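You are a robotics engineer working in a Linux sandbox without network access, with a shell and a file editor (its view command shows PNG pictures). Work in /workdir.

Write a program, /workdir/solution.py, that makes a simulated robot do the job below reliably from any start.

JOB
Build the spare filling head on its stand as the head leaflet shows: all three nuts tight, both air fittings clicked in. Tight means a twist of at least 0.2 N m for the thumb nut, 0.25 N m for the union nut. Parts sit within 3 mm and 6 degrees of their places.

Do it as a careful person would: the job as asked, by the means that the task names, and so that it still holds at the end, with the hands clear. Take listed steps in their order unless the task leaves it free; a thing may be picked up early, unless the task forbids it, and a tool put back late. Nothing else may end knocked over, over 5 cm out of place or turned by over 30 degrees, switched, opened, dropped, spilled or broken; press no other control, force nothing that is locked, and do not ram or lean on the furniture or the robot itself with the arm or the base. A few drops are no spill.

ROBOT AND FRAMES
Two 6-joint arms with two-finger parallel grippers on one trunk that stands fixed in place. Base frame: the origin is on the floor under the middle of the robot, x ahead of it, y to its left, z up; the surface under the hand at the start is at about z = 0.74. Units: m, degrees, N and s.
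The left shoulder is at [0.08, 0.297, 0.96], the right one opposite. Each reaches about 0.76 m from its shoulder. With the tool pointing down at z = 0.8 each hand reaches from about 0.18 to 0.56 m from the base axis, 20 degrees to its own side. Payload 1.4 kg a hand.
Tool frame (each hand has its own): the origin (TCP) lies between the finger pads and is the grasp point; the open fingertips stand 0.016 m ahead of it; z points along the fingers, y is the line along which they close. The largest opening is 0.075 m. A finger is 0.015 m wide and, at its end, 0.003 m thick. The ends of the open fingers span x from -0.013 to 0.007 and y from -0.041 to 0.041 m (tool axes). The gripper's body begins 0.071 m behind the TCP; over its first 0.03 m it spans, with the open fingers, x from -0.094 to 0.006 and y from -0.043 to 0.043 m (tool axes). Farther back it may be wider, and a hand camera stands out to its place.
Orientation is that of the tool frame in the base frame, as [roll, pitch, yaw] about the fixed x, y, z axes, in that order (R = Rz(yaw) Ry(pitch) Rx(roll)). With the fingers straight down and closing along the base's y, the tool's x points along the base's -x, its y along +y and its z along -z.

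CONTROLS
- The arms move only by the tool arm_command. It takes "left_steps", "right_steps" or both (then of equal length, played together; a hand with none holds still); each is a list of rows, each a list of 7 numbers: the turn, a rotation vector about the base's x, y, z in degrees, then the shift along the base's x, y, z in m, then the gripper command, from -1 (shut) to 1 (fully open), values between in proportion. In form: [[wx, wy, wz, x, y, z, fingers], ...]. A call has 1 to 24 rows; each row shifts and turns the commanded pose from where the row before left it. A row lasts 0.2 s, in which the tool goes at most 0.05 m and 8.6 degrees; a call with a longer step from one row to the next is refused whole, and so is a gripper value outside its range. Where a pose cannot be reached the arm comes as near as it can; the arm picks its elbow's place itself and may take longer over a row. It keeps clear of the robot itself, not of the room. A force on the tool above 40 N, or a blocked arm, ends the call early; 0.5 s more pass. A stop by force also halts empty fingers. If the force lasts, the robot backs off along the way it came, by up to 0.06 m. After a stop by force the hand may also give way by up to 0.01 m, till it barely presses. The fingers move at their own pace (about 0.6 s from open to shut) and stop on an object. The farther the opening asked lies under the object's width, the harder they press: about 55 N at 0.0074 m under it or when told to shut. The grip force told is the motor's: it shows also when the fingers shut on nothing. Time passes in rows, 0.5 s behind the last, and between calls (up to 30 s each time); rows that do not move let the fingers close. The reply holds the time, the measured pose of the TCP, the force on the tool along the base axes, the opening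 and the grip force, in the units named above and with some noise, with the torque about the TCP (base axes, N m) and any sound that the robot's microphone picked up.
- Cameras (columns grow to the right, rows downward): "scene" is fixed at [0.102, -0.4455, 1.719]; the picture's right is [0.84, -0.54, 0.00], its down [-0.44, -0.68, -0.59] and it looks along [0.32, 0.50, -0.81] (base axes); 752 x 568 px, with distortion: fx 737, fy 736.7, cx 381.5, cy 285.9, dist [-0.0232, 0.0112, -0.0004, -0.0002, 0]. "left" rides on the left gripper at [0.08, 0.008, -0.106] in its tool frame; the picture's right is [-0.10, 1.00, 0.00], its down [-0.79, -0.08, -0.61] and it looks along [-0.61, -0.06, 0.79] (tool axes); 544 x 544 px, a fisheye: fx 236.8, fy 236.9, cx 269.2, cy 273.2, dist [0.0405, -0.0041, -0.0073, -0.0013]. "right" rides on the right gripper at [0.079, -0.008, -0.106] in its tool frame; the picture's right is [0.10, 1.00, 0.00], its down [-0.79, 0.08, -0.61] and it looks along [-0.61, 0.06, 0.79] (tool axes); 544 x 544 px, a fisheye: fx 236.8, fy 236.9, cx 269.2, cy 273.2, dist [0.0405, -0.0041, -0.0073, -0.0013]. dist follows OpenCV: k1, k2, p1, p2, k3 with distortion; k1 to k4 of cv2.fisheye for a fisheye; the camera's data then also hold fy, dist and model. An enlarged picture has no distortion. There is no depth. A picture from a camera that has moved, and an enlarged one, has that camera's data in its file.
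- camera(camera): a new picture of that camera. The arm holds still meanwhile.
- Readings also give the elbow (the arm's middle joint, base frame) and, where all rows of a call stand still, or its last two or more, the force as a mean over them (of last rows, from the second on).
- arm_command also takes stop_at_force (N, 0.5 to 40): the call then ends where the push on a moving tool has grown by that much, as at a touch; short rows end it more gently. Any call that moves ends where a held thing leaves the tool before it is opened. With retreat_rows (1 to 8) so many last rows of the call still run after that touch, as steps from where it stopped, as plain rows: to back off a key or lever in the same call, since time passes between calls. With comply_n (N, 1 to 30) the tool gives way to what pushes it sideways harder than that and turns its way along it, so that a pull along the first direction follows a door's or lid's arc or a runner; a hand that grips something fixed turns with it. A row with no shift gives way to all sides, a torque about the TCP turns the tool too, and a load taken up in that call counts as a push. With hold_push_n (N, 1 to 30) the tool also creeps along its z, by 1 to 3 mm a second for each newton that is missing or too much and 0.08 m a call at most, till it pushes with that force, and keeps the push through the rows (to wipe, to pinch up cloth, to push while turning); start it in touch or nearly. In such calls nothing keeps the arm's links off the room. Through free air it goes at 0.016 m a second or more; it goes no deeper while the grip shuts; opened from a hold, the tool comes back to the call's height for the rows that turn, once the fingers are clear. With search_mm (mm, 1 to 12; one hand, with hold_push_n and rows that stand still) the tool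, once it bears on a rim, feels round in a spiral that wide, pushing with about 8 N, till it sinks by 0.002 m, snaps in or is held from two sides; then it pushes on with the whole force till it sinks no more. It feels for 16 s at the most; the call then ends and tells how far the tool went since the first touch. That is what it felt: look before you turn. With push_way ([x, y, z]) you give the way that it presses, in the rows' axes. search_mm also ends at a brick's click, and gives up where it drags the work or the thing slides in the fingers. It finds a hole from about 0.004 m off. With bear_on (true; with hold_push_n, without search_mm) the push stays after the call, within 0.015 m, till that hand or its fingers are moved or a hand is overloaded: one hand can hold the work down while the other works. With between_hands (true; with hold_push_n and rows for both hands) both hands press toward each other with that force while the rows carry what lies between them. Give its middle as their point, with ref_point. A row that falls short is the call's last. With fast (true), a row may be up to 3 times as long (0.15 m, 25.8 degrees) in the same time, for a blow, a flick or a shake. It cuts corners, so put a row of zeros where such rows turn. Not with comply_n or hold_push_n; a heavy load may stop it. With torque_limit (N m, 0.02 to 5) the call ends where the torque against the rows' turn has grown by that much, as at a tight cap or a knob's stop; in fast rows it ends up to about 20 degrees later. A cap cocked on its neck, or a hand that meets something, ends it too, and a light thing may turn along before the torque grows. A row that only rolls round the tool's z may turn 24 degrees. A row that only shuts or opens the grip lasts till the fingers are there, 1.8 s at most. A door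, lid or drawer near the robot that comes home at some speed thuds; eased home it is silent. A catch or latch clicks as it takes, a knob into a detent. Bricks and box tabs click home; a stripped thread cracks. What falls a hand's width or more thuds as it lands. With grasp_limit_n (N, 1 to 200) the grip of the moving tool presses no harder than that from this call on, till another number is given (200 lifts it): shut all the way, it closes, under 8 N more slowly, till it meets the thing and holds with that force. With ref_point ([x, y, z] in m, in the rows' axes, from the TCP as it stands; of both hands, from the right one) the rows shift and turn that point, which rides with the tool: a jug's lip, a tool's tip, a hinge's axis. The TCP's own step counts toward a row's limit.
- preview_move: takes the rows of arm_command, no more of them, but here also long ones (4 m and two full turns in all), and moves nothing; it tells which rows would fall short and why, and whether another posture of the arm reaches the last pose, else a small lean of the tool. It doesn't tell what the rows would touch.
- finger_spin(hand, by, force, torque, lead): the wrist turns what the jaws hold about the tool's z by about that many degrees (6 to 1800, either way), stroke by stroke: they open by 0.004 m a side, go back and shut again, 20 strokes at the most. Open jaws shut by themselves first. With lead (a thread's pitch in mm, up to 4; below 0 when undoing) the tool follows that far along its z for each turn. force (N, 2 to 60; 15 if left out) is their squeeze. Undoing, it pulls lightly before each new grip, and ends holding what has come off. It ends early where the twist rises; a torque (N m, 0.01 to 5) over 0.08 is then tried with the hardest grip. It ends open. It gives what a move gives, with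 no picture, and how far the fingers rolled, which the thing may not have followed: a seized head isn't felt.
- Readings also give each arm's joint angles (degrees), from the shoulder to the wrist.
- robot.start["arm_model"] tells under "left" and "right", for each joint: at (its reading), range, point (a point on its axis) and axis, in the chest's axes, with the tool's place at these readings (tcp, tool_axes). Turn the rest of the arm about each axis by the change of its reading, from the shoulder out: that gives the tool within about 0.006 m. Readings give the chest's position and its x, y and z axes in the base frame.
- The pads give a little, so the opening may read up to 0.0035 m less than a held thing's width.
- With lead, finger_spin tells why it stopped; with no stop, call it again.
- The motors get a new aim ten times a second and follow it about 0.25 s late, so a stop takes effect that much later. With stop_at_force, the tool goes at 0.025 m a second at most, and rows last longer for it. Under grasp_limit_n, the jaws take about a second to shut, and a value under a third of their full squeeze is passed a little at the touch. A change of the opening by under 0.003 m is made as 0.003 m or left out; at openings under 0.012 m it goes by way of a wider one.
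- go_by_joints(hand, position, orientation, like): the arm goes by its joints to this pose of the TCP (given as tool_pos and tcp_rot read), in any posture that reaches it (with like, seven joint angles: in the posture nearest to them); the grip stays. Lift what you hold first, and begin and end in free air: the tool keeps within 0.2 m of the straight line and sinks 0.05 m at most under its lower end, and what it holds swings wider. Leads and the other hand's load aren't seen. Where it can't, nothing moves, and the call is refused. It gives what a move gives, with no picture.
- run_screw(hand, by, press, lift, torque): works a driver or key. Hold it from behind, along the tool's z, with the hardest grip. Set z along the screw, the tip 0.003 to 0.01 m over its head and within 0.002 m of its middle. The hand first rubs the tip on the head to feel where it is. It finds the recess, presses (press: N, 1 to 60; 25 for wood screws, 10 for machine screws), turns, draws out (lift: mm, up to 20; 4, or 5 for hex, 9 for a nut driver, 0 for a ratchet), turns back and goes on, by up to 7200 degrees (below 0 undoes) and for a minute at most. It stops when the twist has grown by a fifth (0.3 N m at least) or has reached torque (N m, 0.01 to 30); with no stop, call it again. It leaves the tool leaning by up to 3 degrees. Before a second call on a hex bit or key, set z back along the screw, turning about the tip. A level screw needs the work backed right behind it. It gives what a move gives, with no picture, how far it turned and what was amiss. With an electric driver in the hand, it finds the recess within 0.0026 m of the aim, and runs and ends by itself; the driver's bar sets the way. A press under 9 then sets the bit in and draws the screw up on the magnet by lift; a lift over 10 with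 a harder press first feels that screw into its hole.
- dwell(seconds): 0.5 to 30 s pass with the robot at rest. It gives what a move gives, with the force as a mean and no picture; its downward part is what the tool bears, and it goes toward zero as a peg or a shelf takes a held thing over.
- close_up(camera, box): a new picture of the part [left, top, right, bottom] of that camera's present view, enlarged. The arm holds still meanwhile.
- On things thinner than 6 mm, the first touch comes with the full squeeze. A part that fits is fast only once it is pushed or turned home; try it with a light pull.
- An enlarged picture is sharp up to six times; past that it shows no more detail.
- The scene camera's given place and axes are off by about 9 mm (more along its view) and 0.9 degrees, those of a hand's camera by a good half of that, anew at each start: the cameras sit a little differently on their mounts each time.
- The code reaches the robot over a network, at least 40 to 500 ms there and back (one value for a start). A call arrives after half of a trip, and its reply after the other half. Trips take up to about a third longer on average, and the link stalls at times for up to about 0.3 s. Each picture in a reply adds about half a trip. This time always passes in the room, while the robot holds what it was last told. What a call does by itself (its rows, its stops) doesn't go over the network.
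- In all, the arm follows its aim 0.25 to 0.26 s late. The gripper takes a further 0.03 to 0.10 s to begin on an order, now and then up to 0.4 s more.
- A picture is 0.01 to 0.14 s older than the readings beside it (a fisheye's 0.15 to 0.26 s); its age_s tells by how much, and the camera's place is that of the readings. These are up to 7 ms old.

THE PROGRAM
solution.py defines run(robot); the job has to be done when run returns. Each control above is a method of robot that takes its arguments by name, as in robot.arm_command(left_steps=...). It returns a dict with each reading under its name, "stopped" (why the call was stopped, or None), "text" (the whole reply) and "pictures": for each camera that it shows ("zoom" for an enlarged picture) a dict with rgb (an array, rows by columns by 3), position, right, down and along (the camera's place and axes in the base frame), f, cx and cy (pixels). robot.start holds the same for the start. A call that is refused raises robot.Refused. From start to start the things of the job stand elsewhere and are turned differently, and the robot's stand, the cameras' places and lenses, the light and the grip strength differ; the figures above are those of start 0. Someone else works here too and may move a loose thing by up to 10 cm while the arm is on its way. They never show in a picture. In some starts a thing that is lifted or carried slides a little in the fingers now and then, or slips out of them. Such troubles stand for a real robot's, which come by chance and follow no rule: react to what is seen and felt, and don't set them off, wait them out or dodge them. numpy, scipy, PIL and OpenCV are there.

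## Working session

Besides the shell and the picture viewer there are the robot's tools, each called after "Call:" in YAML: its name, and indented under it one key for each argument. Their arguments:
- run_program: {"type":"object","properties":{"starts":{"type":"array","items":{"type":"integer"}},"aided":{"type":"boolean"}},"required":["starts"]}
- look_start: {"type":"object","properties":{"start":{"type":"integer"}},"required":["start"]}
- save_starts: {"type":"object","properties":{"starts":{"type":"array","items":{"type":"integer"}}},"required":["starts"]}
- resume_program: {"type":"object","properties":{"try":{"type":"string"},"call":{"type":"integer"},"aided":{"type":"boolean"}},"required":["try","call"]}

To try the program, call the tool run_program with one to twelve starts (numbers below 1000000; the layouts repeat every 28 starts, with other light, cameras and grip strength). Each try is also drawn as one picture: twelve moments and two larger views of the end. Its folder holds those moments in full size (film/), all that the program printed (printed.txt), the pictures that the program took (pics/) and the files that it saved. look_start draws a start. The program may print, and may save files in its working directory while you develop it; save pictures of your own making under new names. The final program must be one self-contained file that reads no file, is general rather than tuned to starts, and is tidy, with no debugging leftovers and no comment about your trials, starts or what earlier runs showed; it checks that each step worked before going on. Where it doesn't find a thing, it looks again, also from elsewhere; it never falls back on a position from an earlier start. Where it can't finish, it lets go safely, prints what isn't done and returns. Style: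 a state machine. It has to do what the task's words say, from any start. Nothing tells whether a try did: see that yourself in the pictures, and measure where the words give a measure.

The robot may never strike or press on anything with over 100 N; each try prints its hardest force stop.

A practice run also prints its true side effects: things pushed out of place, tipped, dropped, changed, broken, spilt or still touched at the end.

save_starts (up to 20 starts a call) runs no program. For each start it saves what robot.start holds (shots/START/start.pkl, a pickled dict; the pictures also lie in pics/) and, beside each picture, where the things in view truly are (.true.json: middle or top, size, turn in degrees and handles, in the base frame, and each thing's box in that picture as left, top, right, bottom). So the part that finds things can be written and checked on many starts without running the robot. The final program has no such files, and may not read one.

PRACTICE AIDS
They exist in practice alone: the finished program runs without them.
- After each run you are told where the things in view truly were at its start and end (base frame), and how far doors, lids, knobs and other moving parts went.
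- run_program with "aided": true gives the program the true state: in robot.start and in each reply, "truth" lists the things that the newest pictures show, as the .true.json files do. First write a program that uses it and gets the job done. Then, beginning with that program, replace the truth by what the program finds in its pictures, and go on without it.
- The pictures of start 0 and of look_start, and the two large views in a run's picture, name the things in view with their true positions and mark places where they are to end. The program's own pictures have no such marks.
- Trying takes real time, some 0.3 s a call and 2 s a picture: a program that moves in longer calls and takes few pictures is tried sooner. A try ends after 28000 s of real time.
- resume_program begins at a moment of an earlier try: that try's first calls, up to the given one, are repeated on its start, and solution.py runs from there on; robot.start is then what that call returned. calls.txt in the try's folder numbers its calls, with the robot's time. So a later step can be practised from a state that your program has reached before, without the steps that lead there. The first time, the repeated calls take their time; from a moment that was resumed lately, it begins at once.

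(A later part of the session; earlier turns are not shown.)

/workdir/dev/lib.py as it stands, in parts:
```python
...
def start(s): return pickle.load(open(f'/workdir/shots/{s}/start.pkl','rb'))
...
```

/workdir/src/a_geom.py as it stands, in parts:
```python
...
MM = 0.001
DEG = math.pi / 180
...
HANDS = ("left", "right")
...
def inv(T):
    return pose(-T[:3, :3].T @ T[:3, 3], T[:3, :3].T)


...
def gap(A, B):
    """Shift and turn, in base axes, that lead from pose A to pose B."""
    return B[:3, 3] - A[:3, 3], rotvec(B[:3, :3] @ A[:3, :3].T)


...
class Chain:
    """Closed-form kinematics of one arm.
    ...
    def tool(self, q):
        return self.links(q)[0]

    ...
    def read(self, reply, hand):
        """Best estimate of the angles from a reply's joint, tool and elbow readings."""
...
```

```bash
cd /workdir; cat src/d_view.py dev/lib.py dev/exp_head.py
```

```text
# --------------------------------------------------------------------------
# Pictures, and the fitting of edges to them
# --------------------------------------------------------------------------

class Lens:
    """Maps between camera axes (right, down, along) and pixels."""

    def __init__(self, picture):
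        self.focus = np.array([picture["f"], picture.get("fy", picture["f"])])
        self.centre = np.array([picture["cx"], picture["cy"]])
        self.size = np.array(picture["rgb"].shape[1::-1])
        self.fisheye = picture.get("model") == "fisheye"
        self.dist = np.array(picture.get("dist", np.zeros(5)))

    def bend(self, flat):
        square = (flat ** 2).sum(-1, keepdims=True) + 1e-18
        k = self.dist
        if self.fisheye:
            angle = np.arctan(np.sqrt(square))
            return flat * angle * np.polyval([*k[::-1], 1], angle ** 2) / np.sqrt(square)
        skew = 2 * flat * (flat @ k[[3, 2]])[..., None] + square * k[[3, 2]]
        return flat * np.polyval([k[4], k[1], k[0], 1], square) + skew

    def pixels(self, points):
        return self.bend(points[..., :2] / np.maximum(points[..., 2:], 1e-4)) * self.focus + self.centre

    def rays(self, pixels):
        bent = (np.asarray(pixels, float) - self.centre) / self.focus
        if self.fisheye:
            angles = np.linspace(0, 1.3, 200)
            radius = np.linalg.norm(bent, axis=-1, keepdims=True) + 1e-12
            radii = angles * np.polyval([*self.dist[::-1], 1], angles ** 2)
            flat = bent / radius * np.tan(np.interp(radius, radii, angles))
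        else:
            flat = bent
            for _ in range(4 if self.dist.any() else 0):
                flat = flat + bent - self.bend(flat)
        return unit(np.concatenate([flat, np.ones_like(flat[..., :1])], -1))

    def covers(self, pixels, margin=2):
        inside = ((pixels >= margin) & (pixels <= self.size - 1 - margin)).all(-1)
        if self.fisheye:
            inside &= np.linalg.norm(pixels - self.size / 2, axis=-1) < self.size[0] / 2 - margin - 6
        return inside


class View:
    """A picture with the best estimate T of its camera's pose."""
    TONE = np.log(np.arange(256, dtype=np.float32) + 25)

    def __init__(self, picture):
        self.rgb, self.lens = picture["rgb"], Lens(picture)
        axes = np.array([picture["right"], picture["down"], picture["along"]]).T
        self.told = pose(picture["position"], Rotation.from_matrix(axes).as_matrix())
        self.T = self.told
        self.screens = []

    @property
    def eye(self):
        return self.T[:3, 3]

    def pixels(self, points):
        return self.lens.pixels((points - self.eye) @ self.T[:3, :3])

    def rays(self, pixels):
        return self.lens.rays(pixels) @ self.T[:3, :3].T

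    def on_level(self, pixels, z):
        rays = self.rays(pixels)
        return self.eye + rays * (z - self.eye[2]) / np.minimum(rays[..., 2:], -1e-3)

    def pixel_size(self, point):
        return norm(point - self.eye) / self.lens.focus[0]

    def tone(self):
        return cv2.GaussianBlur(self.TONE[self.rgb], (0, 0), 0.7)

    def edges(self, body, others=(), spacing=4):
        """The visible edge samples of a body, in its own axes."""
        step = 2 ** (round(2 * math.log2(spacing * self.pixel_size(body.middle))) / 2)
        samples = body.shape.edges(apply(inv(body.T), self.eye), step)
        samples = samples[self.lens.covers(self.pixels(apply(body.T, samples[:, :3])))]
        screens = [body] + [b for b in [*others, *self.screens] if b is not body]
        return samples[in_sight(apply(body.T, samples[:, :3]), self.eye, screens)]

    def draw(self, T, samples):
        """Points, pixels and pixel normals of edge samples of a body at pose T."""
        points = apply(T, samples[:, :3])
        pixels = self.pixels(points)
        along = unit(self.pixels(points + 1e-5 * samples[:, 3:] @ T[:3, :3].T) - pixels)
        return points, pixels, along[:, ::-1] * [1, -1]

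    def contrast(self, pixels, normals, reach):
        """Strength of the edges met along each normal, at offsets of -reach to reach pixels."""
        offsets = np.arange(-reach - 1, reach + 2)[None, :, None]
        line = pixels[:, None] + offsets * normals[:, None]
        aside = 1.3 * normals[:, None, ::-1] * [1, -1]
        left, right = sample(self.tone, line + aside), sample(self.tone, line - aside)
        mean = (left + right + sample(self.tone, line)) / 3
        across = np.linalg.norm(mean[:, 2:] - mean[:, :-2], axis=-1) / 2
        return np.maximum(across - np.linalg.norm(left - right, axis=-1)[:, 1:-1] / 4, 0)

    def nearest_edges(self, pixels, normals, reach):
        """Offset along each normal to the likeliest edge, and a weight from 0 to 1."""
        span = math.ceil(reach) + 1
        strength = self.contrast(pixels, normals, span)
        before, here, after = strength[:, :-2], strength[:, 1:-1], strength[:, 2:]
        offsets = np.arange(1 - span, span) + 0.5 * (after - before) / np.maximum(2 * here - before - after, 1e-6)
        merit = here / (here + 0.05) * np.exp(-np.minimum(offsets / reach, 9) ** 2)
        merit *= (here >= before) & (here > after) & (here > 0.012)
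        best = np.arange(len(pixels)), merit.argmax(1)
        found = (merit[best] > 0) & self.lens.covers(pixels)
        return offsets[best] * found, here[best] ** 2 / (here[best] ** 2 + 0.03 ** 2) * found

    def grain(self, shrink):
        """Edge direction at each pixel of the shrunk picture, as a doubled angle."""
        tone = cv2.resize(self.tone, None, fx=1 / shrink, fy=1 / shrink, interpolation=cv2.INTER_AREA)
        gx, gy = (cv2.Scharr(tone, cv2.CV_32F, *order, scale=1 / 32) for order in ((1, 0), (0, 1)))
        xx, yy, xy = (cv2.transform(a * b, np.ones((1, 3))) for a, b in ((gx, gx), (gy, gy), (gx, gy)))
        energy = xx + yy
        scale = 0.7 * energy + 0.3 * cv2.dilate(energy, np.ones((3, 3))) + 0.03 ** 2
        return np.dstack([(xx - yy) / scale, 2 * xy / scale])


def sample(image, pixels):
    """Interpolated values at an array of rows of pixels."""
    return cv2.remap(image, pixels.astype(np.float32), None, cv2.INTER_LINEAR, borderMode=cv2.BORDER_REPLICATE)


def doubled(normals):
    x, y = normals[..., 0], normals[..., 1]
    return np.stack([x * x - y * y, 2 * x * y], -1)


def slide(image, pixels, values, reach):
    """Sum of values times the image under them, for every shift of the pixels up to reach."""
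    spots = np.rint(pixels).astype(int)
    low, high = spots.min(0), spots.max(0)
    stencil = np.zeros((*(high - low + 1)[::-1], values.shape[1]), np.float32)
    np.add.at(stencil, tuple((spots - low).T[::-1]), values)
    move = np.float32([[1, 0, reach - low[0]], [0, 1, reach - low[1]]])
    area = cv2.warpAffine(image, move, tuple(map(int, high - low + 1 + 2 * reach)), flags=cv2.INTER_NEAREST)
    return cv2.matchTemplate(area, stencil, cv2.TM_CCORR)


def pixel_rates(view, points, about):
    """Change of the points' pixels with a twist (a shift, and a turn about a point)."""
    here = view.pixels(points)
    rate = np.stack([view.pixels(points + 1e-5 * axis) - here for axis in np.eye(3)], 2) / 1e-5
    return np.concatenate([rate, np.cross((points - about)[:, None], rate)], 2)


def motion(twist, about):
    return shifted(turned(np.eye(4), twist[3:], about), twist[:3])


def twists(shifts=(), turns=()):
    """One twist a row, from lists of shifts and turns."""
    return np.array([[*s, 0, 0, 0] for s in shifts] + [[0, 0, 0, *t] for t in turns], float)


class Match:
    """Finds the rigid motion M of some bodies that lays their edges on those in some views."""

    def __init__(self, views, bodies, others=(), about=None, spacing=5):
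        self.views, self.bodies, self.others, self.spacing = views, bodies, others, spacing
        self.about = bodies[0].middle if about is None else about
        self.twist, self.support, self.information = np.zeros(6), 0.0, np.zeros((6, 6))
        self.collect()

    @property
    def M(self):
        return motion(self.twist, self.about)

    def collect(self):
        now = [Body(body.shape, self.M @ body.T) for body in self.bodies]
        around = now + [body for body in self.others if body not in self.bodies]
        self.samples = []
        for view in self.views:
            rows = [(view.edges(body, around, self.spacing), was.T) for body, was in zip(now, self.bodies)]
            rows = np.vstack([np.hstack([apply(T, s[:, :3]), s[:, 3:] @ T[:3, :3].T]) for s, T in rows])
            if len(rows) >= 8:
                self.samples.append((view, rows))
        self.count = sum(len(rows) for _, rows in self.samples)

    def search(self, ranges, grain=3.0):
        """Tries a grid of motions within the ranges (one twist a row) and takes the best."""
        if not self.samples:
            return self
        drawn = [(view, *view.draw(self.M, rows[::len(rows) // 400 + 1])) for view, rows in self.samples]
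        rates = [pixel_rates(view, points, self.about + self.twist[:3]) @ ranges.T for view, points, _, _ in drawn]
        spans = np.array([np.sqrt((rate ** 2).sum(1).mean(0)) for rate in rates])
        counts = np.maximum(spans.max(0) / grain, 0.5)
        counts = np.ceil(counts * min(1, (4000 / np.prod(2 * counts + 1)) ** (1 / len(counts)))).astype(int)
        grid = np.stack(np.meshgrid(*[np.linspace(-1, 1, 2 * n + 1) for n in counts]), -1).reshape(-1, len(counts))
        total = -0.03 * (grid ** 2).mean(1)
        for (view, _, pixels, normals), rate, span in zip(drawn, rates, spans):
            shrink = max(1, round((span / counts).max() / 1.7))
            field = cv2.GaussianBlur(view.grain(shrink), (0, 0), 0.7)
            tried = pixels + (grid @ rate.reshape(-1, len(counts)).T).reshape(len(grid), -1, 2)
            found = sample(field, (tried + 0.5) / shrink - 0.5).reshape(len(grid), -1)
            total = total + found @ doubled(normals).ravel() / sum(len(row[2]) for row in drawn)
        self.twist = self.twist + grid[total.argmax()] @ ranges
        self.score = total.max()
        self.collect()
        return self

    def refine(self, spread, reaches=(5, 3, 2, 1.5)):
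        """Least squares from here, the motion being expected within spread (one twist a row)."""
        for reach in reaches if self.samples else ():
            rates, misses, weights = [], [], []
            for view, rows in self.samples:
                points, pixels, normals = view.draw(self.M, rows)
                noise = math.hypot(1, 0.25 * MM / view.pixel_size(self.about))
                miss, weight = view.nearest_edges(pixels, normals, reach * math.sqrt(noise))
                rate = pixel_rates(view, points, self.about + self.twist[:3])
                rates.append(np.einsum("ni,nij->nj", normals, rate) / noise)
                misses.append(miss / noise)
                weights.append(weight)
            rates, misses, weights = np.vstack(rates), np.concatenate(misses), np.concatenate(weights)
            wanted, A = misses + rates @ self.twist, rates @ spread.T
            for scale in (reach / 2, reach / 3, reach / 4):
                trust = weights / (1 + ((wanted - rates @ self.twist) / scale) ** 2)
                normal = (A.T * trust) @ A + np.eye(len(spread))
                self.twist = np.linalg.solve(normal, (A.T * trust) @ wanted) @ spread
            self.information = (rates.T * trust) @ rates
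            self.support = float(np.mean(weights * (abs(wanted - rates @ self.twist) < 0.7)))
        return self
import sys,pickle,glob,json,time,os
sys.path[:0]=['/workdir/dev']
for _f in sorted(glob.glob('/workdir/src/*.py')): exec(compile(open(_f).read(),_f,'exec'))
from plot import panel,grid
np.set_printoptions(precision=2,suppress=True,linewidth=220)
def start(s): return pickle.load(open(f'/workdir/shots/{s}/start.pkl','rb'))
def truth(s):
    seen={}
    for c in ('scene','left','right'):
        for t in json.load(open(f'/workdir/shots/{s%28}/pics/000_{c}.true.json'))['things']: seen[(t['name'],tuple(t['centre']))]=t
    return list(seen.values())
def overlay(view,bodies,scale=1,crop=None,others=None,spacing=4,size=None):
    im=view.rgb; o=np.zeros(2)
    if crop is not None:
        px=view.pixels(apply(crop.T,crop.shape.corners)); c=(px.min(0)+px.max(0))/2; r=int((px.max(0)-px.min(0)).max()/2*1.05+4)
        o=np.rint(c-r); im=cv2.warpAffine(im,np.float32([[1,0,-o[0]],[0,1,-o[1]]]),(2*r,2*r))
    if size: scale=size/im.shape[1]
    im=cv2.resize(im,None,fx=scale,fy=scale,interpolation=cv2.INTER_CUBIC)
    for k,b in enumerate(bodies):
        s=view.edges(b,bodies if others is None else others,spacing)
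        if not len(s): continue
        for p in (view.draw(b.T,s)[1]-o+0.5)*scale-0.5:
            x,y=np.rint(p).astype(int)
            if 0<=x<im.shape[1] and 0<=y<im.shape[0]: im[y,x]=[(0,255,0),(255,0,255),(0,255,255),(255,60,0)][k%4]
    return im
if os.path.exists('/workdir/dev/p.png'): os.remove('/workdir/dev/p.png')
import pickle
class X:
    def __init__(s,robot):
        s.robot=robot; s.last=robot.start; s.log=[]
        st=pickle.load(open('/workdir/shots/0/start.pkl','rb'))
        s.C={h:Chain(st,h) for h in HANDS}
        s.cmd={h:s.rd(h) for h in HANDS}; s.g={h:1 for h in HANDS}
    def rd(s,h): return pose(s.last[h+'_tool_pos'],Rotation.from_euler('xyz',s.last[h+'_tcp_rot'],degrees=True).as_matrix())
    def sync(s,h):
        s.cmd[h]=s.rd(h)
        s.last=s.robot.go_by_joints(hand=h,position=s.last[h+'_tool_pos'],orientation=s.last[h+'_tcp_rot'],like=s.last[h+'_joint angles'])
        s.log.append(('sync',h,s.C[h].solve(s.cmd[h])[0][None],{k:v for k,v in s.last.items() if k not in('text','truth')}))
    def go(s,h,qs,tag,g=None,**kw):
        rows=[]
        if g is not None: s.g[h]=g
        for q in qs:
            T=s.C[h].tool(q); d,w=gap(s.cmd[h],T); s.cmd[h]=T
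            if norm(d)<1e-7 and norm(w)<1e-7: d=w=np.zeros(3)
            rows.append([*(w/DEG),*d,s.g[h]])
        for i in range(0,len(rows),24):
            s.last=s.robot.arm_command(**{h+'_steps':np.array(rows[i:i+24]).tolist()},**kw)
            bad=[v for k,v in s.last.items() if 'out of reach' in k] or s.last['stopped']
            if bad: break
        s.log.append((tag,h,np.array(qs),{k:v for k,v in s.last.items() if k not in('text','truth')}))
        if bad:
            print('STOP',tag,bad)
            if s.last['stopped']: s.cmd[h]=s.rd(h)
            else: s.sync(h)
    def move(s,h,q1,tag='go',g=None):
        if np.shape(q1)==(4,4): q1=s.C[h].solve(q1)[0]
        q0=s.C[h].solve(s.cmd[h])[0]
        n=int(np.abs(q1-q0).sum()/(6*DEG))+2
        n=max(n,int(np.abs(q1-q0)[:3].max()/(3.5*DEG))+2)
        s.go(h,[q0+(q1-q0)*t for t in np.linspace(0,1,n+1)[1:]]+[q1]*2,tag,g)
        return q1
    def pic(s,cam,box=None,tag='pic'):
        r=s.robot.camera(camera=cam) if box is None else s.robot.close_up(camera=cam,box=[int(b) for b in box])
        p=list(r['pictures'].values())[0]
        s.log.append((tag,cam,p,{k:v for k,v in s.last.items() if k not in('text','truth','pictures')}))
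    def save(s): pickle.dump(s.log,open('log.pkl','wb'))
def run(robot):
    x=X(robot)
    try: main(x)
    finally: x.save()
```

```bash
cd /workdir; cat dev/ba.py dev/fit_stand.py dev/fit_stand2.py dev/plot.py
```

```text
from lib import *
import scipy.sparse as sp, scipy.sparse.linalg as spl
def bundle(groups, build, params, free, reaches=(4,3,2,2,1.5), cam_sigma=(0.02,0.1), sig=3.0, spacing=5, verbose=True):
    """groups: list of (key, [views sharing a pose]); build(params,key)->(bodies, occluders). params dict (mm/deg)."""
    p0=dict(params); n=len(free)
    for reach in reaches:
        N=n+6*len(groups); H=np.zeros((N,N)); g=np.zeros(N); cache={}; sup=[]
        for gi,(key,views) in enumerate(groups):
            if key not in cache:
                cache[key]=(build(params,key),[build({**params,k:params[k]+1e-4},key)[0] for k in free])
            (bodies,occ),pert=cache[key]
            for v in views:
                for bi,b in enumerate(bodies):
                    step=spacing*v.pixel_size(b.middle); step=2**(round(2*math.log2(step))/2)*1.000371
                    if not v.lens.covers(v.pixels(b.middle),-b.shape.radius/v.pixel_size(b.middle)): continue
                    S=b.shape.edges(apply(inv(b.T),v.eye),step); P=apply(b.T,S[:,:3])
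                    ok=v.lens.covers(v.pixels(P))
                    if ok.sum()<5: continue
                    ok[ok]=in_sight(P[ok],v.eye,list(bodies)+list(occ)+v.screens)
                    if ok.sum()<5: continue
                    pts,px,nm=v.draw(b.T,S[ok]); noise=math.hypot(1,0.15*MM/v.pixel_size(b.middle))
                    miss,w=v.nearest_edges(px,nm,reach*noise); miss/=noise
                    R=np.einsum('ni,nij->nj',nm,pixel_rates(v,pts,v.eye))/noise
                    w=w/(1+(miss/(reach/3))**2); sup.append((w.sum(),len(w)))
                    cols=[];idx=[]
                    for k,pb in enumerate(pert):
                        q=pb[bi]
                        if q.shape is b.shape and np.array_equal(q.T,b.T): continue
                        S2=q.shape.edges(apply(inv(q.T),v.eye),step)
                        if len(S2)!=len(S): continue
                        d=(apply(q.T,S2[ok,:3])-pts)/1e-4
                        if 1e-9<abs(d).max()<0.1: cols.append((d*R[:,:3]).sum(1)); idx.append(k)
                    A=np.column_stack(cols+[-R]); idx=np.array(idx+list(range(n+6*gi,n+6*gi+6)))
                    H[np.ix_(idx,idx)]+=(A.T*w)@A; g[idx]+=(A.T*w)@miss
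        for k,name in enumerate(free):
            s=sig.get(name,3.0) if isinstance(sig,dict) else sig
            H[k,k]+=1/s**2; g[k]+=(p0[name]-params[name])/s**2
        for gi in range(len(groups)):
            for k in range(6): H[n+6*gi+k,n+6*gi+k]+=1/cam_sigma[k//3]**2
        x=np.linalg.solve(H,g)
        for k,name in enumerate(free): params[name]+=x[k]
        for gi,(key,views) in enumerate(groups):
            M=motion(x[n+6*gi:n+6*gi+6],views[0].eye)
            for v in views: v.T=M@v.T
        sup=np.sum(sup,0)
        if verbose: print('reach',reach,'support',round(sup[0]/sup[1],3),int(sup[1]))
    sd=np.sqrt(np.diag(np.linalg.inv(H)))[:n]
    if verbose: print(' '.join(f'{k}={params[k]:.2f}({s:.2f})' for k,s in zip(free,sd)))
    return params
def toolpose(r,h): return pose(r[h+'_tool_pos'],Rotation.from_euler('xyz',r[h+'_tcp_rot'],degrees=True).as_matrix())
def rough_hand(opening):
    o=opening*500
    fs=[Hull([(x,s*(o+y),z) for x,y,z in [(11,-3,20),(11,7,20),(-16,-3,20),(-16,7,20),(12,-3,-60),(-2,28,-50),(-60,-3,-70),(-60,25,-70),(12,25,-72)]],DARK) for s in (1,-1)]
    return Shape(*fs,Hull(list(itertools.product((-96,14),(-48,48),(-66,-200))),DARK))
from ba import *
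P=dict(L=280,W=100,H=8,cr=8,pr=9,ph=82,colr=13,colh=12,sr=4,sh=121,bx=128,by=38,fx=35,fl=93,fw=67,il=83,iw=57,fh=12,lx=-60,ly=-36,ll=70,lw=16,
 kx=-260,ky=-50,kl=130,kw=240,kh=20,ax=-290,ay=35,ar=11,cx=-220,cy=35,cr2=10,dx=-290,dy=-140,dr=6,ex=-220,ey=-140,er=6,gx=-290,gy=-50,gr=4,wx=-222,wy=-50,wl=32,ww=28,ty=-270,tx=-420)
@functools.lru_cache(None)
def mk(items):
    p=type('P',(),dict(items))
    st=Shape(Slab(rectangle(p.L,p.W,p.cr),0,p.H,GREY),Slab(rectangle(p.fl,p.fw,4,(p.fx,0)),p.H,p.fh,BLACK,[rectangle(p.il,p.iw,0,(p.fx,0))]),
      Slab(rectangle(p.ll,p.lw,0,(p.lx,p.ly)),p.H+.2,p.H+.2,YELLOW),
      *[Lathe([(0,p.H,STEEL),(p.colr,p.H),(p.colr,p.colh),(p.pr,p.colh),(p.pr,p.ph),(p.sr,p.ph),(p.sr,p.sh-2),(p.sr-1.5,p.sh),(0,p.sh)],(x,0)) for x in (-115,115)])
    bl=Shape(Slab(rectangle(p.kl,p.kw,8,(p.kx,p.ky)),0,p.kh,GREY,[rectangle(p.wl,p.ww,0,(p.wx,p.wy))],[(p.ax,p.ay,p.ar),(p.cx,p.cy,p.cr2),(p.dx,p.dy,p.dr),(p.ex,p.ey,p.er),(p.gx,p.gy,p.gr)]))
    tb=Shape(Slab(np.array([[1300,430],[p.tx,430],[p.tx,p.ty],[1300,p.ty]]),0,0,BEIGE))
    return st,bl,tb
POS={0:(0.52,0.13),1:(0.47,0.13),2:(0.52,0.03),3:(0.47,0.13)}
def build(params,key):
    T=pose([*POS[key],TABLE_Z],rot(-EZ*90*DEG))
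    return [Body(s,T) for s in mk(tuple(params.items()))],[]
if __name__=='__main__':
    ims=[];groups=[]
    for s in range(4):
        log=pickle.load(open(f'runs/006_start{s}/log.pkl','rb'))
        V=[View(l[2]) for l in log if l[0]=='survey']
        B=build(P,s)[0]
        m=Match(V[:1],B[:1],spacing=3).search(twists([EX*.06,EY*.06]),1.5)
        print(s,m.twist*1000,m.score)
        for v in V: v.T=inv(m.M)@v.T
        for b in B[:2]:
            v=min(V[1:],key=lambda v:norm(v.pixels(b.middle)-v.lens.size/2))
            if s in(0,1): ims.append(overlay(v,B,crop=b,size=800,spacing=2))
    grid(ims,2,'dev/p.png')
from fit_stand import *
P.update(kx=-263,ky=-50,kl=140,kw=245,ax=-298,ay=35,cx=-228,cy=35,dx=-298,dy=-140,ex=-228,ey=-140,gx=-298,gy=-52,wx=-228,wy=-52,sh=118,ph=80,tx=-430,ty=-275)
groups=[];logs={}
for s in range(4):
    log=logs[s]=pickle.load(open(f'runs/006_start{s}/log.pkl','rb'))
    V=[View(l[2]) for l in log if l[0]=='survey']
    B=build(P,s)[0]
    m=Match(V[:1],B[:2],spacing=3).search(twists([EX*.06,EY*.06]),1.5).refine(np.diag([.03]*3+[.03]*3),(4,3,2,2))
    for v in V: v.T=inv(m.M)@v.T
    groups.append((s,V))
free=[k for k in P if k not in('bx','by','cr')]
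bundle(groups,build,P,free,reaches=(8,6,5,4,3,2),sig=5)
fish=[]
for s in range(4):
    B=build(P,s)[0]; sups=[]
    for l in logs[s]:
        if l[0]!='cal': continue
        v=View(l[2]); h=l[1]; Tt=toolpose(l[3],h); hand=Body(rough_hand(l[3][h+'_opening']),Tt); v.screens=[hand]
        m=Match([v],B,about=Tt[:3,3],spacing=4).search(twists(turns=np.eye(3)*9*DEG),3)
        m.search(twists(turns=np.eye(3)*2*DEG),1.5).refine(np.diag([.01]*3+[.1]*3),(6,5,4,3,2,2,1.5))
        v.T=inv(m.M)@v.T; hand.T=inv(m.M)@hand.T; sups.append(round(m.support,2)); v.l=l
        if m.support>0.3: fish.append((s,[v]))
    print(s,sups)
bundle(groups+fish,build,P,free,reaches=(3,2,1.5,1.5),sig=5)
pickle.dump((P,[(s,v[0].l[1],v[0].l[3],v[0].told,v[0].T) for s,v in fish],[(s,V[0].told,V[0].T) for s,V in groups]),open('dev/cal.pkl','wb'))
grid([overlay(fish[i][1][0],build(P,fish[i][0])[0],1.5,spacing=2) for i in (8,60)],2,'dev/p.png')
import numpy as np, cv2
COL=[(200,0,0),(0,140,0),(0,0,220),(200,120,0),(150,0,150),(0,150,150),(90,90,90)]
def panel(series,title='',w=420,h=260,line=True):
    im=np.full((h,w,3),255,np.uint8)
    xs=np.concatenate([np.asarray(s[0],float) for s in series]);ys=np.concatenate([np.asarray(s[1],float) for s in series])
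    x0,x1,y0,y1=xs.min(),xs.max()+1e-9,ys.min(),ys.max()+1e-9
    f=lambda x,y:(int(45+(x-x0)/(x1-x0)*(w-55)),int(h-20-(y-y0)/(y1-y0)*(h-40)))
    for t in np.linspace(0,1,5):
        y=y0+t*(y1-y0);x=x0+t*(x1-x0)
        cv2.line(im,f(x0,y),f(x1,y),(225,)*3);cv2.putText(im,f'{y:.3g}',(0,f(x0,y)[1]+4),0,0.36,(0,0,0))
        cv2.line(im,f(x,y0),f(x,y1),(225,)*3);cv2.putText(im,f'{x:.3g}',(f(x,y0)[0]-16,h-5),0,0.36,(0,0,0))
    for k,s in enumerate(series):
        P=[f(x,y) for x,y in zip(s[0],s[1])]
        if line: cv2.polylines(im,[np.array(P)],False,COL[k%7],1,cv2.LINE_AA)
        for p in P: cv2.circle(im,p,1 if line else 2,COL[k%7],-1)
    cv2.putText(im,title,(50,13),0,0.45,(0,0,0))
    return im
def grid(ims,cols,path=None):
    h=max(i.shape[0] for i in ims);w=max(i.shape[1] for i in ims)
    rows=(len(ims)+cols-1)//cols
    out=np.zeros((rows*h,cols*w,3),np.uint8)
    for k,i in enumerate(ims):
        if i.ndim==2: i=np.dstack([i]*3)
        out[k//cols*h:k//cols*h+i.shape[0],k%cols*w:k%cols*w+i.shape[1]]=i
    if path: cv2.imwrite(path,out[...,::-1])
    return out
```

View /workdir/dev/leaf.png

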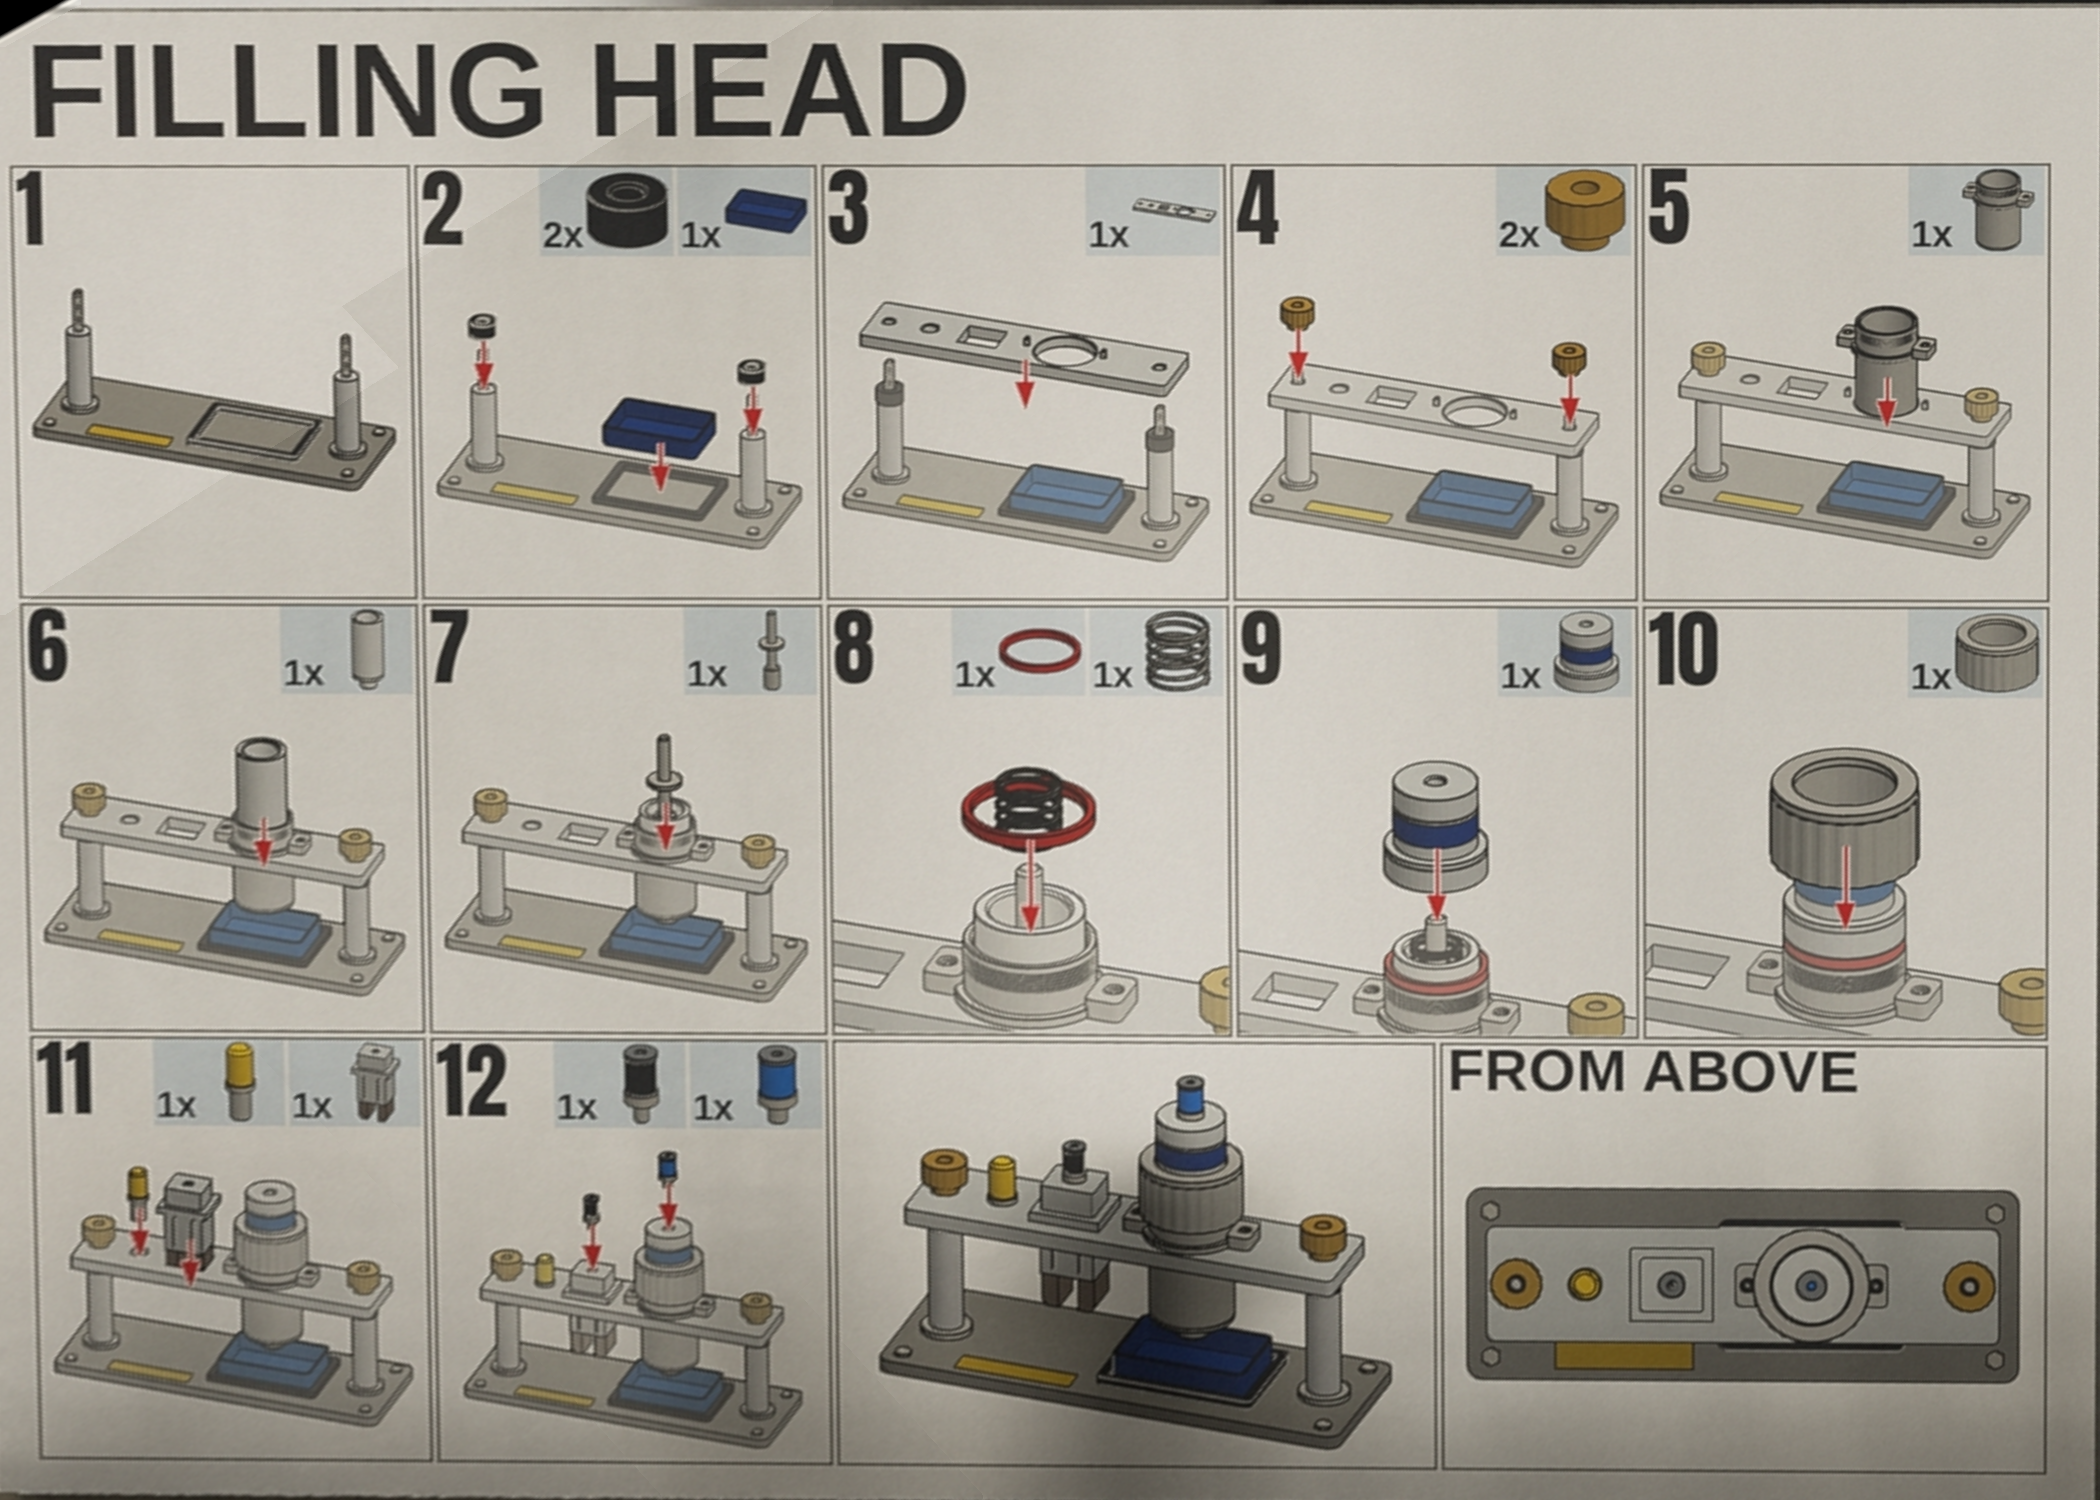

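View /workdir/start0/pics/000_scene.png

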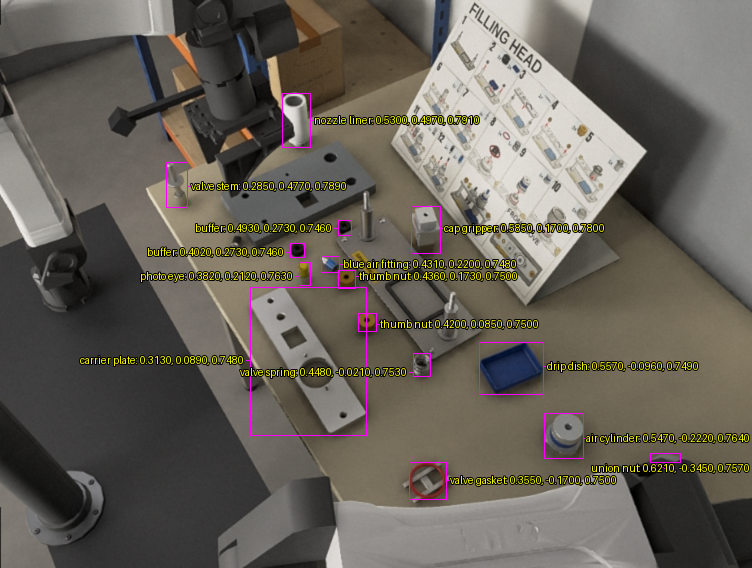

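```bash
cd /workdir; cat > dev/t.py <<'E'
from ba import *
P,F,S=pickle.load(open('dev/cal.pkl','rb'))
st=start(0); C={h:Chain(st,h) for h in HANDS}
for s in (0,1):
  for h in HANDS:
    print(s,h)
    for (s2,h2,r,told,T) in F:
        if (s2,h2)!=(s,h): continue
        q=C[h].read(r,h); Tt=C[h].tool(q); mount=inv(Tt)@told
        Tr=T@inv(mount); d,w=gap(Tt,Tr)
        print(np.round(q/DEG).astype(int),'base',d/MM,w/DEG,'tool',Tt[:3,:3].T@d/MM,Tt[:3,:3].T@w/DEG)
E
python dev/t.py
```

```text
0 left
[-13  11 -12  86  -1  -9] base [ 5.05  5.78 -0.41] [-2.79 -2.82 -1.42] tool [-4.51  6.19  0.6 ] [ 2.67 -2.99  1.29]
[ -9  10 -10  87  -1 -13] base [ 6.67  7.76 -1.62] [-2.78 -2.85 -1.62] tool [-7.21  7.23  1.8 ] [ 3.1  -2.56  1.53]
[ -4  13  -7  53 -14  82] base [7.01 7.21 6.44] [-1.44 -3.33 -2.12] tool [ 5.62  9.76 -3.97] [-2.7  -2.53  1.99]
[-36   8   4  77  26 -31] base [ 2.02  3.54 -4.9 ] [-3.21 -0.5  -1.03] tool [-0.23  1.55  6.18] [ 3.26 -0.96 -0.15]
[-52  24 -16  75   4  28] base [-3.61 -3.61 -2.  ] [-3.58 -0.17 -1.54] tool [-2.79 -4.42  1.69] [ 0.56 -3.71  1.09]
[-37  18  -6  75  13 -52] base [ 0.69  2.15 -1.93] [-3.39 -0.78 -1.7 ] tool [-0.78  1.7   2.3 ] [ 3.75 -0.    0.96]
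[ -5 -17  16  65  -3  65] base [4.74 4.9  5.08] [-1.45 -3.41 -1.92] tool [ 2.06  7.69 -2.99] [-2.32 -3.16  1.43]
[-42   5  27  27  34  12] base [3.3  2.26 0.19] [-2.2  -0.82 -2.06] tool [-0.2   3.2   2.41] [ 1.42 -2.78 -0.15]
[-20  11  10  59   6  36] base [ 4.64  2.69 -1.08] [-2.73 -1.92 -1.49] tool [-0.26  5.06  2.07] [ 0.05 -3.56  0.85]
[-56   5   5  53  20  15] base [-1.27 -1.93  3.24] [-2.79 -0.04 -2.17] tool [-2.48 -0.53 -3.07] [ 1.57 -3.14  0.39]
[-13  16  -8  48  -6  68] base [6.9  5.61 4.95] [-1.8  -2.86 -2.4 ] tool [ 3.6   9.35 -1.81] [-1.95 -3.23  1.71]
[-33  25 -12  84   9 -26] base [ 2.52  2.45 -5.54] [-4.04 -1.23 -0.93] tool [-2.48  1.68  5.84] [ 3.8  -1.9   0.79]
[-53  19  -5  64  10 -12] base [ 1.78 -0.59  2.97] [-3.62  0.65 -1.54] tool [-2.4   0.99 -2.37] [ 3.46 -1.92  0.51]
[-18  31 -17  58  -6  97] base [3.98 3.63 1.35] [-2.51 -2.69 -2.02] tool [ 4.91  2.43 -0.89] [-3.39 -1.75  1.74]
[-32  14 -11  76   9  15] base [ 2.78  0.76 -0.69] [-3.14 -1.26 -1.59] tool [-1.23  2.34  1.34] [ 1.42 -3.37  0.79]
[-48  26 -25  81  14  -5] base [ 0.87 -0.15 -0.18] [-3.51  0.16 -1.5 ] tool [-0.7   0.4   0.41] [ 2.89 -2.46  0.44]
[-41  23 -14  85  22 -18] base [ 0.78  2.01 -6.13] [-3.51 -0.23 -0.9 ] tool [ 0.4  -0.27  6.49] [ 3.16 -1.78  0.08]
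[-38  17 -11  79  11 -15] base [-0.37  2.3  -1.41] [-3.81 -1.02 -1.62] tool [1.39 1.76 1.53] [ 3.31 -2.57  0.83]
[-20  15   5  30 -18  59] base [1.76 2.05 8.17] [-1.81 -3.47 -2.51] tool [-2.46  5.42 -6.2 ] [-1.74 -3.34  2.73]
[-41  10 -14  68   4  64] base [ 0.32 -1.23  4.33] [-2.84 -1.36 -2.05] tool [-1.66  2.34 -3.48] [-1.79 -3.12  1.09]
[-49  18  -1  70  24 -14] base [-0.07  0.33 -5.61] [-3.22  0.19 -1.04] tool [ 1.05 -1.93  5.18] [ 2.82 -1.88 -0.09]
[  2   3  23  45 -24 103] base [5.25 6.93 6.09] [-1.5  -4.   -1.55] tool [ 6.15  5.88 -6.34] [-3.64 -1.22  2.44]
[-42  10  -7  59   7  38] base [3.62 2.74 4.48] [-3.55 -0.89 -2.12] tool [ 0.74  5.57 -3.02] [ 0.29 -4.18  0.56]
[-46   4   3  65  16  14] base [ 0.24 -1.71  0.63] [-3.   -0.43 -1.88] tool [-1.71 -0.55 -0.43] [ 1.57 -3.16  0.54]
[-30  14   1  63  30  -2] base [ 4.17  2.89 -3.47] [-2.58 -0.73 -1.56] tool [-1.43  2.05  5.62] [ 2.21 -2.19  0.03]
[-13  22  -5  52 -35 100] base [2.16 4.1  7.47] [-2.52 -3.88 -1.53] tool [ 0.47  3.69 -7.97] [-3.33 -1.48  3.24]
[-19   9   5  75  13   3] base [ 3.25  4.47 -3.52] [-3.33 -1.86 -1.37] tool [-1.31  4.41  4.66] [ 2.41 -3.2   0.63]
[-20  -9  28  34  21  31] base [4.16 6.88 1.72] [-1.79 -2.73 -2.37] tool [1.8  7.63 2.47] [-0.01 -4.03  0.18]
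[-48  31 -37  74   4  23] base [1.2  1.26 4.64] [-3.9  -0.71 -1.73] tool [-0.68  2.51 -4.22] [ 1.04 -4.16  0.59]
[-31  -3   9  61   5  27] base [ 2.62 -0.82  2.79] [-2.63 -1.84 -1.98] tool [-2.8   2.26 -1.53] [ 0.4  -3.59  1.09]
0 right
[ -6  20 -13  82  17 -69] base [2.93 7.69 3.4 ] [ 1.19  0.94 -1.66] tool [-8.81  0.96 -0.87] [-0.85 -0.8   1.92]
[25  9 -2 75 -7 16] base [0.41 5.38 6.95] [ 1.14 -0.19 -1.58] tool [-2.38  4.74 -7.03] [-0.81 -0.23  1.77]
[ 27  28 -38  87  16 -44] base [2.88 1.94 8.94] [ 0.29  0.72 -1.81] tool [-5.63 -1.97 -7.51] [-0.1  -0.12  1.96]
[ 24  28 -26  80  27 -58] base [2.54 3.78 7.31] [ 0.03  1.07 -1.22] tool [-6.96 -1.29 -4.91] [-0.4  -0.1   1.57]
[-14  28 -24  70  24 -37] base [1.32 4.98 8.86] [ 1.45  0.13 -0.97] tool [-6.96  4.89 -5.73] [-0.78 -0.71  1.4 ]
[ 17  46 -66  87   5  -4] base [1.86 2.86 5.19] [ 1.06  1.02 -1.19] tool [-4.58  2.21 -3.57] [-0.78  0.48  1.65]
[ 15   9   9  65  20 -61] base [ 3.   -6.2  10.54] [ 0.37  1.14 -0.8 ] tool [  1.28  -3.72 -11.96] [-0.84 -0.16  1.16]
[ 10 -16  15  71   4 -30] base [0.08 9.27 6.72] [ 1.43 -0.1  -0.96] tool [-8.08  6.28 -5.14] [-0.63 -0.87  1.35]
[-17  43 -51  87  21 -50] base [-0.2   2.39 12.32] [ 1.    0.26 -1.63] tool [ -5.91   3.07 -10.64] [-0.26 -0.51  1.85]
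[  9  22 -11  67   2  20] base [5.28 8.35 5.37] [ 1.18 -0.23 -1.18] tool [-4.34  9.69 -3.7 ] [-0.96 -0.11  1.38]
[-16  29 -24  86  23 -71] base [4.16 8.35 3.12] [ 1.25  1.14 -1.59] tool [-9.68  1.61  0.64] [-0.98 -0.63  2.01]
[ 28  25 -22  78   5 -37] base [6.14 4.99 5.11] [ 0.99  1.59 -1.62] tool [-7.82 -3.68 -3.73] [-1.55 -0.2   1.92]
[ -5  15 -19  80  16 -35] base [1.44 5.26 9.31] [ 1.08  0.16 -1.07] tool [-6.95  4.43 -6.95] [-0.57 -0.53  1.31]
[-10   8   6  60   5   1] base [-0.57 13.19  1.73] [ 1.78 -0.6  -1.64] tool [ 2.32 13.05 -1.22] [-1.33 -0.47  2.05]
[ 35   6   1  57 -13  32] base [0.28 7.04 4.41] [ 1.09 -0.06 -0.95] tool [-2.26  7.23 -3.43] [-0.51 -0.12  1.35]
[ 21  15 -10  87   0  45] base [3.61 8.76 9.61] [ 0.31 -1.2  -1.23] tool [ 0.39  9.29 -9.78] [-0.79 -0.95  1.23]
1 left
[-15  12 -14  87  -2  -9] base [ 6.35 11.63  6.89] [ 1.31 -1.91  2.7 ] tool [-5.65 11.89 -7.05] [-1.72 -1.89 -2.47]
[-11  10 -10  87  -2 -15] base [ 5.24 12.28  6.31] [ 1.47 -1.72  2.64] tool [-6.38 11.56 -6.61] [-1.47 -1.95 -2.48]
[ -6  14  -9  55 -13  82] base [11.97  4.16 10.7 ] [1.75 0.77 2.56] tool [ 2.37 15.78 -4.52] [ 0.24  2.79 -1.54]
[-38  10   1  78  26 -31] base [3.   7.27 5.12] [ 0.09 -3.66  2.13] tool [-2.97  8.79 -1.38] [-1.17 -2.64 -3.1 ]
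[-53  28 -22  78   3  29] base [5.18 9.8  6.28] [-0.77 -2.04  2.37] tool [ 8.52  7.2  -6.16] [-2.03 -0.86 -2.34]
[-39  20  -9  75  12 -52] base [2.31 6.17 3.61] [ 0.59 -2.98  2.26] tool [-4.32  5.67 -2.36] [-0.37 -2.86 -2.45]
[ -9 -15  14  66  -2  63] base [ 3.09 14.97 10.54] [-0.15 -1.36  2.87] tool [10.89 11.43 -9.78] [-1.89  0.48 -2.51]
[-44   7  23  29  33  12] base [-0.37  9.46  6.21] [-1.43 -2.96  2.24] tool [ 4.92  9.47 -3.79] [-2.34 -1.38 -2.91]
[-22  13   7  61   5  35] base [3.98 9.93 7.71] [ 0.49 -2.13  2.42] tool [ 5.65  9.9  -6.63] [-2.24 -0.35 -2.35]
[-57   8   1  54  19  16] base [1.32 8.47 8.16] [-1.56 -1.84  2.54] tool [ 4.38  7.84 -7.71] [-2.1  -1.01 -2.62]
[-15  18 -11  50  -5  68] base [ 5.44 13.65  5.47] [-0.7  -0.68  2.78] tool [11.44  9.44 -5.1 ] [-1.41  0.57 -2.52]
[-34  27 -14  85   7 -26] base [4.59 6.85 4.65] [ 0.79 -3.3   1.99] tool [-3.23  8.17 -3.52] [-1.15 -2.75 -2.56]
[-54  22  -9  66   9 -11] base [4.65 8.99 9.  ] [-1.02 -1.66  2.69] tool [ 0.42 10.76 -8.2 ] [-0.98 -1.62 -2.72]
[-20  33 -22  61  -5  96] base [ 6.69 11.26  6.65] [ 0.37 -0.97  2.68] tool [12.72  2.98 -6.7 ] [-0.83  1.53 -2.28]
[-29  32 -16  64  32 -32] base [2.74 7.14 4.34] [ 0.39 -3.57  2.2 ] tool [-4.47  7.57  0.18] [-1.22 -2.61 -3.08]
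[-34  16 -13  77   8  14] base [ 7.17 10.77  8.71] [-0.41 -1.82  2.57] tool [ 2.11 13.95 -6.66] [-1.42 -1.05 -2.64]
[-50  30 -31  83  14  -5] base [ 6.37  9.12 10.05] [-1.23 -1.88  2.47] tool [ 0.19 13.   -7.47] [-0.86 -1.61 -2.8 ]
[-43  25 -17  86  20 -18] base [4.16 4.51 2.14] [-0.24 -3.37  1.66] tool [-1.93  6.2   0.14] [-1.31 -2.38 -2.61]
[-40  17 -12  81  11 -16] base [2.41 8.5  5.62] [ 0.11 -3.08  2.25] tool [ 0.51  9.55 -4.27] [-1.62 -2.41 -2.47]
[-43  10 -15  69   5  64] base [ 4.8   8.55 10.45] [-0.93 -1.14  2.59] tool [ 8.23  6.9  -9.48] [-1.66  0.51 -2.42]
[-27   3   5  55  30  14] base [1.62 8.58 8.04] [-0.46 -2.99  2.38] tool [ 1.45 11.42 -2.9 ] [-2.23 -1.1  -2.94]
[-51  18  -2  72  25 -15] base [0.21 7.8  5.68] [-1.   -3.8   1.83] tool [ 3.76  8.32 -3.12] [-1.73 -2.67 -2.96]
[  0   0  24  44 -23 103] base [ 6.84 13.8   5.29] [0.62 0.45 2.45] tool [13.24  5.54 -7.69] [-0.07  1.51 -2.08]
[-44  10  -8  61   8  38] base [ 4.73 10.35  9.2 ] [-1.21 -1.27  2.74] tool [ 6.48 10.15 -8.31] [-1.87 -0.34 -2.63]
[-48   5   1  67  17  12] base [1.83 7.58 8.07] [-1.09 -2.4   2.32] tool [ 3.67  8.12 -6.82] [-2.04 -1.36 -2.51]
[-32  14  -1  65  31  -3] base [2.64 6.3  6.64] [-0.06 -3.41  2.04] tool [-0.71  9.21 -2.35] [-2.04 -1.79 -2.91]
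[-21   8   4  77  14   2] base [3.55 9.8  7.74] [ 0.92 -2.98  2.13] tool [ 0.54 11.98 -4.97] [-2.   -1.8  -2.64]
[-22 -10  27  36  23  30] base [0.29 9.42 8.11] [-0.8  -2.61  2.57] tool [ 3.7  11.07 -4.3 ] [-2.37 -0.66 -2.83]
[-33  -3   9  63   6  25] base [ 3.14 10.63  8.22] [-0.5  -1.99  2.76] tool [ 4.87 10.41 -7.64] [-2.19 -0.82 -2.52]
[-42  -6  28  38  18   9] base [0.31 9.35 6.46] [-1.27 -2.37  2.36] tool [ 3.43  9.04 -5.97] [-2.01 -1.66 -2.44]
1 right
[ -2  22 -17  85  20 -66] base [ 2.08 -3.65  7.2 ] [ 1.02 -4.47  5.06] tool [-0.07 -2.3  -8.01] [ 1.74 -2.01 -6.29]
[28  9 -3 73 -4 19] base [-7.51 13.1   7.99] [ 1.46 -2.03  5.2 ] tool [ 3.86 14.05 -8.91] [-2.13 -2.22 -4.88]
[ 29  29 -38  87  15 -31] base [5.86 7.66 6.12] [ 1.98 -2.57  4.67] tool [-10.99  -0.96  -2.99] [-0.26 -2.38 -5.16]
[ 27  29 -27  80  26 -44] base [1.6  7.03 7.92] [ 2.15 -4.16  4.99] tool [-9.72  1.98 -4.04] [ 0.9  -1.92 -6.51]
[-13  28 -20  69  23 -26] base [-4.04  3.37  7.42] [-0.56 -4.71  5.12] tool [ 0.31  6.2  -6.65] [-0.41 -2.86 -6.35]
[ 10  45 -62  87  10  -1] base [-6.41  6.96  4.33] [ 0.15 -3.26  5.29] tool [ 3.26  8.87 -4.35] [-1.35 -2.34 -5.6 ]
[  7  14   8  68  19 -60] base [1.55 2.4  7.96] [ 1.33 -4.1   5.23] tool [-4.99  0.72 -6.79] [ 1.54 -1.91 -6.32]
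[ -3 -13  16  71   8 -33] base [-5.36  4.24  6.51] [ 0.   -3.8   5.54] tool [ 0.38  6.15 -7.14] [ 0.21 -3.45 -5.76]
[-17  37 -40  87  17 -42] base [-4.53  0.17  7.68] [-0.5  -3.98  4.97] tool [ 1.72  3.26 -8.12] [ 0.65 -2.59 -5.8 ]
[ 7 17 -6 71  3 23] base [ 4.16 15.91 -6.16] [ 2.46 -2.19  5.19] tool [ 1.16 15.73  7.71] [-3.5  -0.9  -4.97]
[-17  23 -17  86  18 -67] base [-2.08  9.09  4.87] [ 0.23 -4.65  4.91] tool [-6.52  8.03 -1.89] [ 1.84 -2.28 -6.1 ]
[ 30  21 -16  80   1 -30] base [4.47 9.02 6.74] [ 2.04 -0.69  5.23] tool [-10.59   0.37  -5.86] [-0.84 -2.24 -5.12]
[ -6  11 -15  83  14 -30] base [-2.83 -0.3   9.34] [ 0.01 -4.    5.19] tool [-0.02  1.96 -9.56] [ 0.09 -3.02 -5.81]
[-13   5   8  65   6   2] base [-5.84 14.81  0.21] [ 0.31 -4.12  5.47] tool [ 9.29 12.91 -0.67] [-2.45 -3.3  -5.48]
[ 35   2   3  63 -11  38] base [-8.26 16.3   6.26] [ 0.36 -2.06  5.25] tool [ 6.55 16.17 -8.28] [-2.66 -1.57 -4.73]
[20  9 -3 86  2 47] base [-2.24 15.76 10.88] [ 2.66 -2.71  5.37] tool [  9.68  12.91 -10.57] [-3.35 -1.26 -5.52]
```

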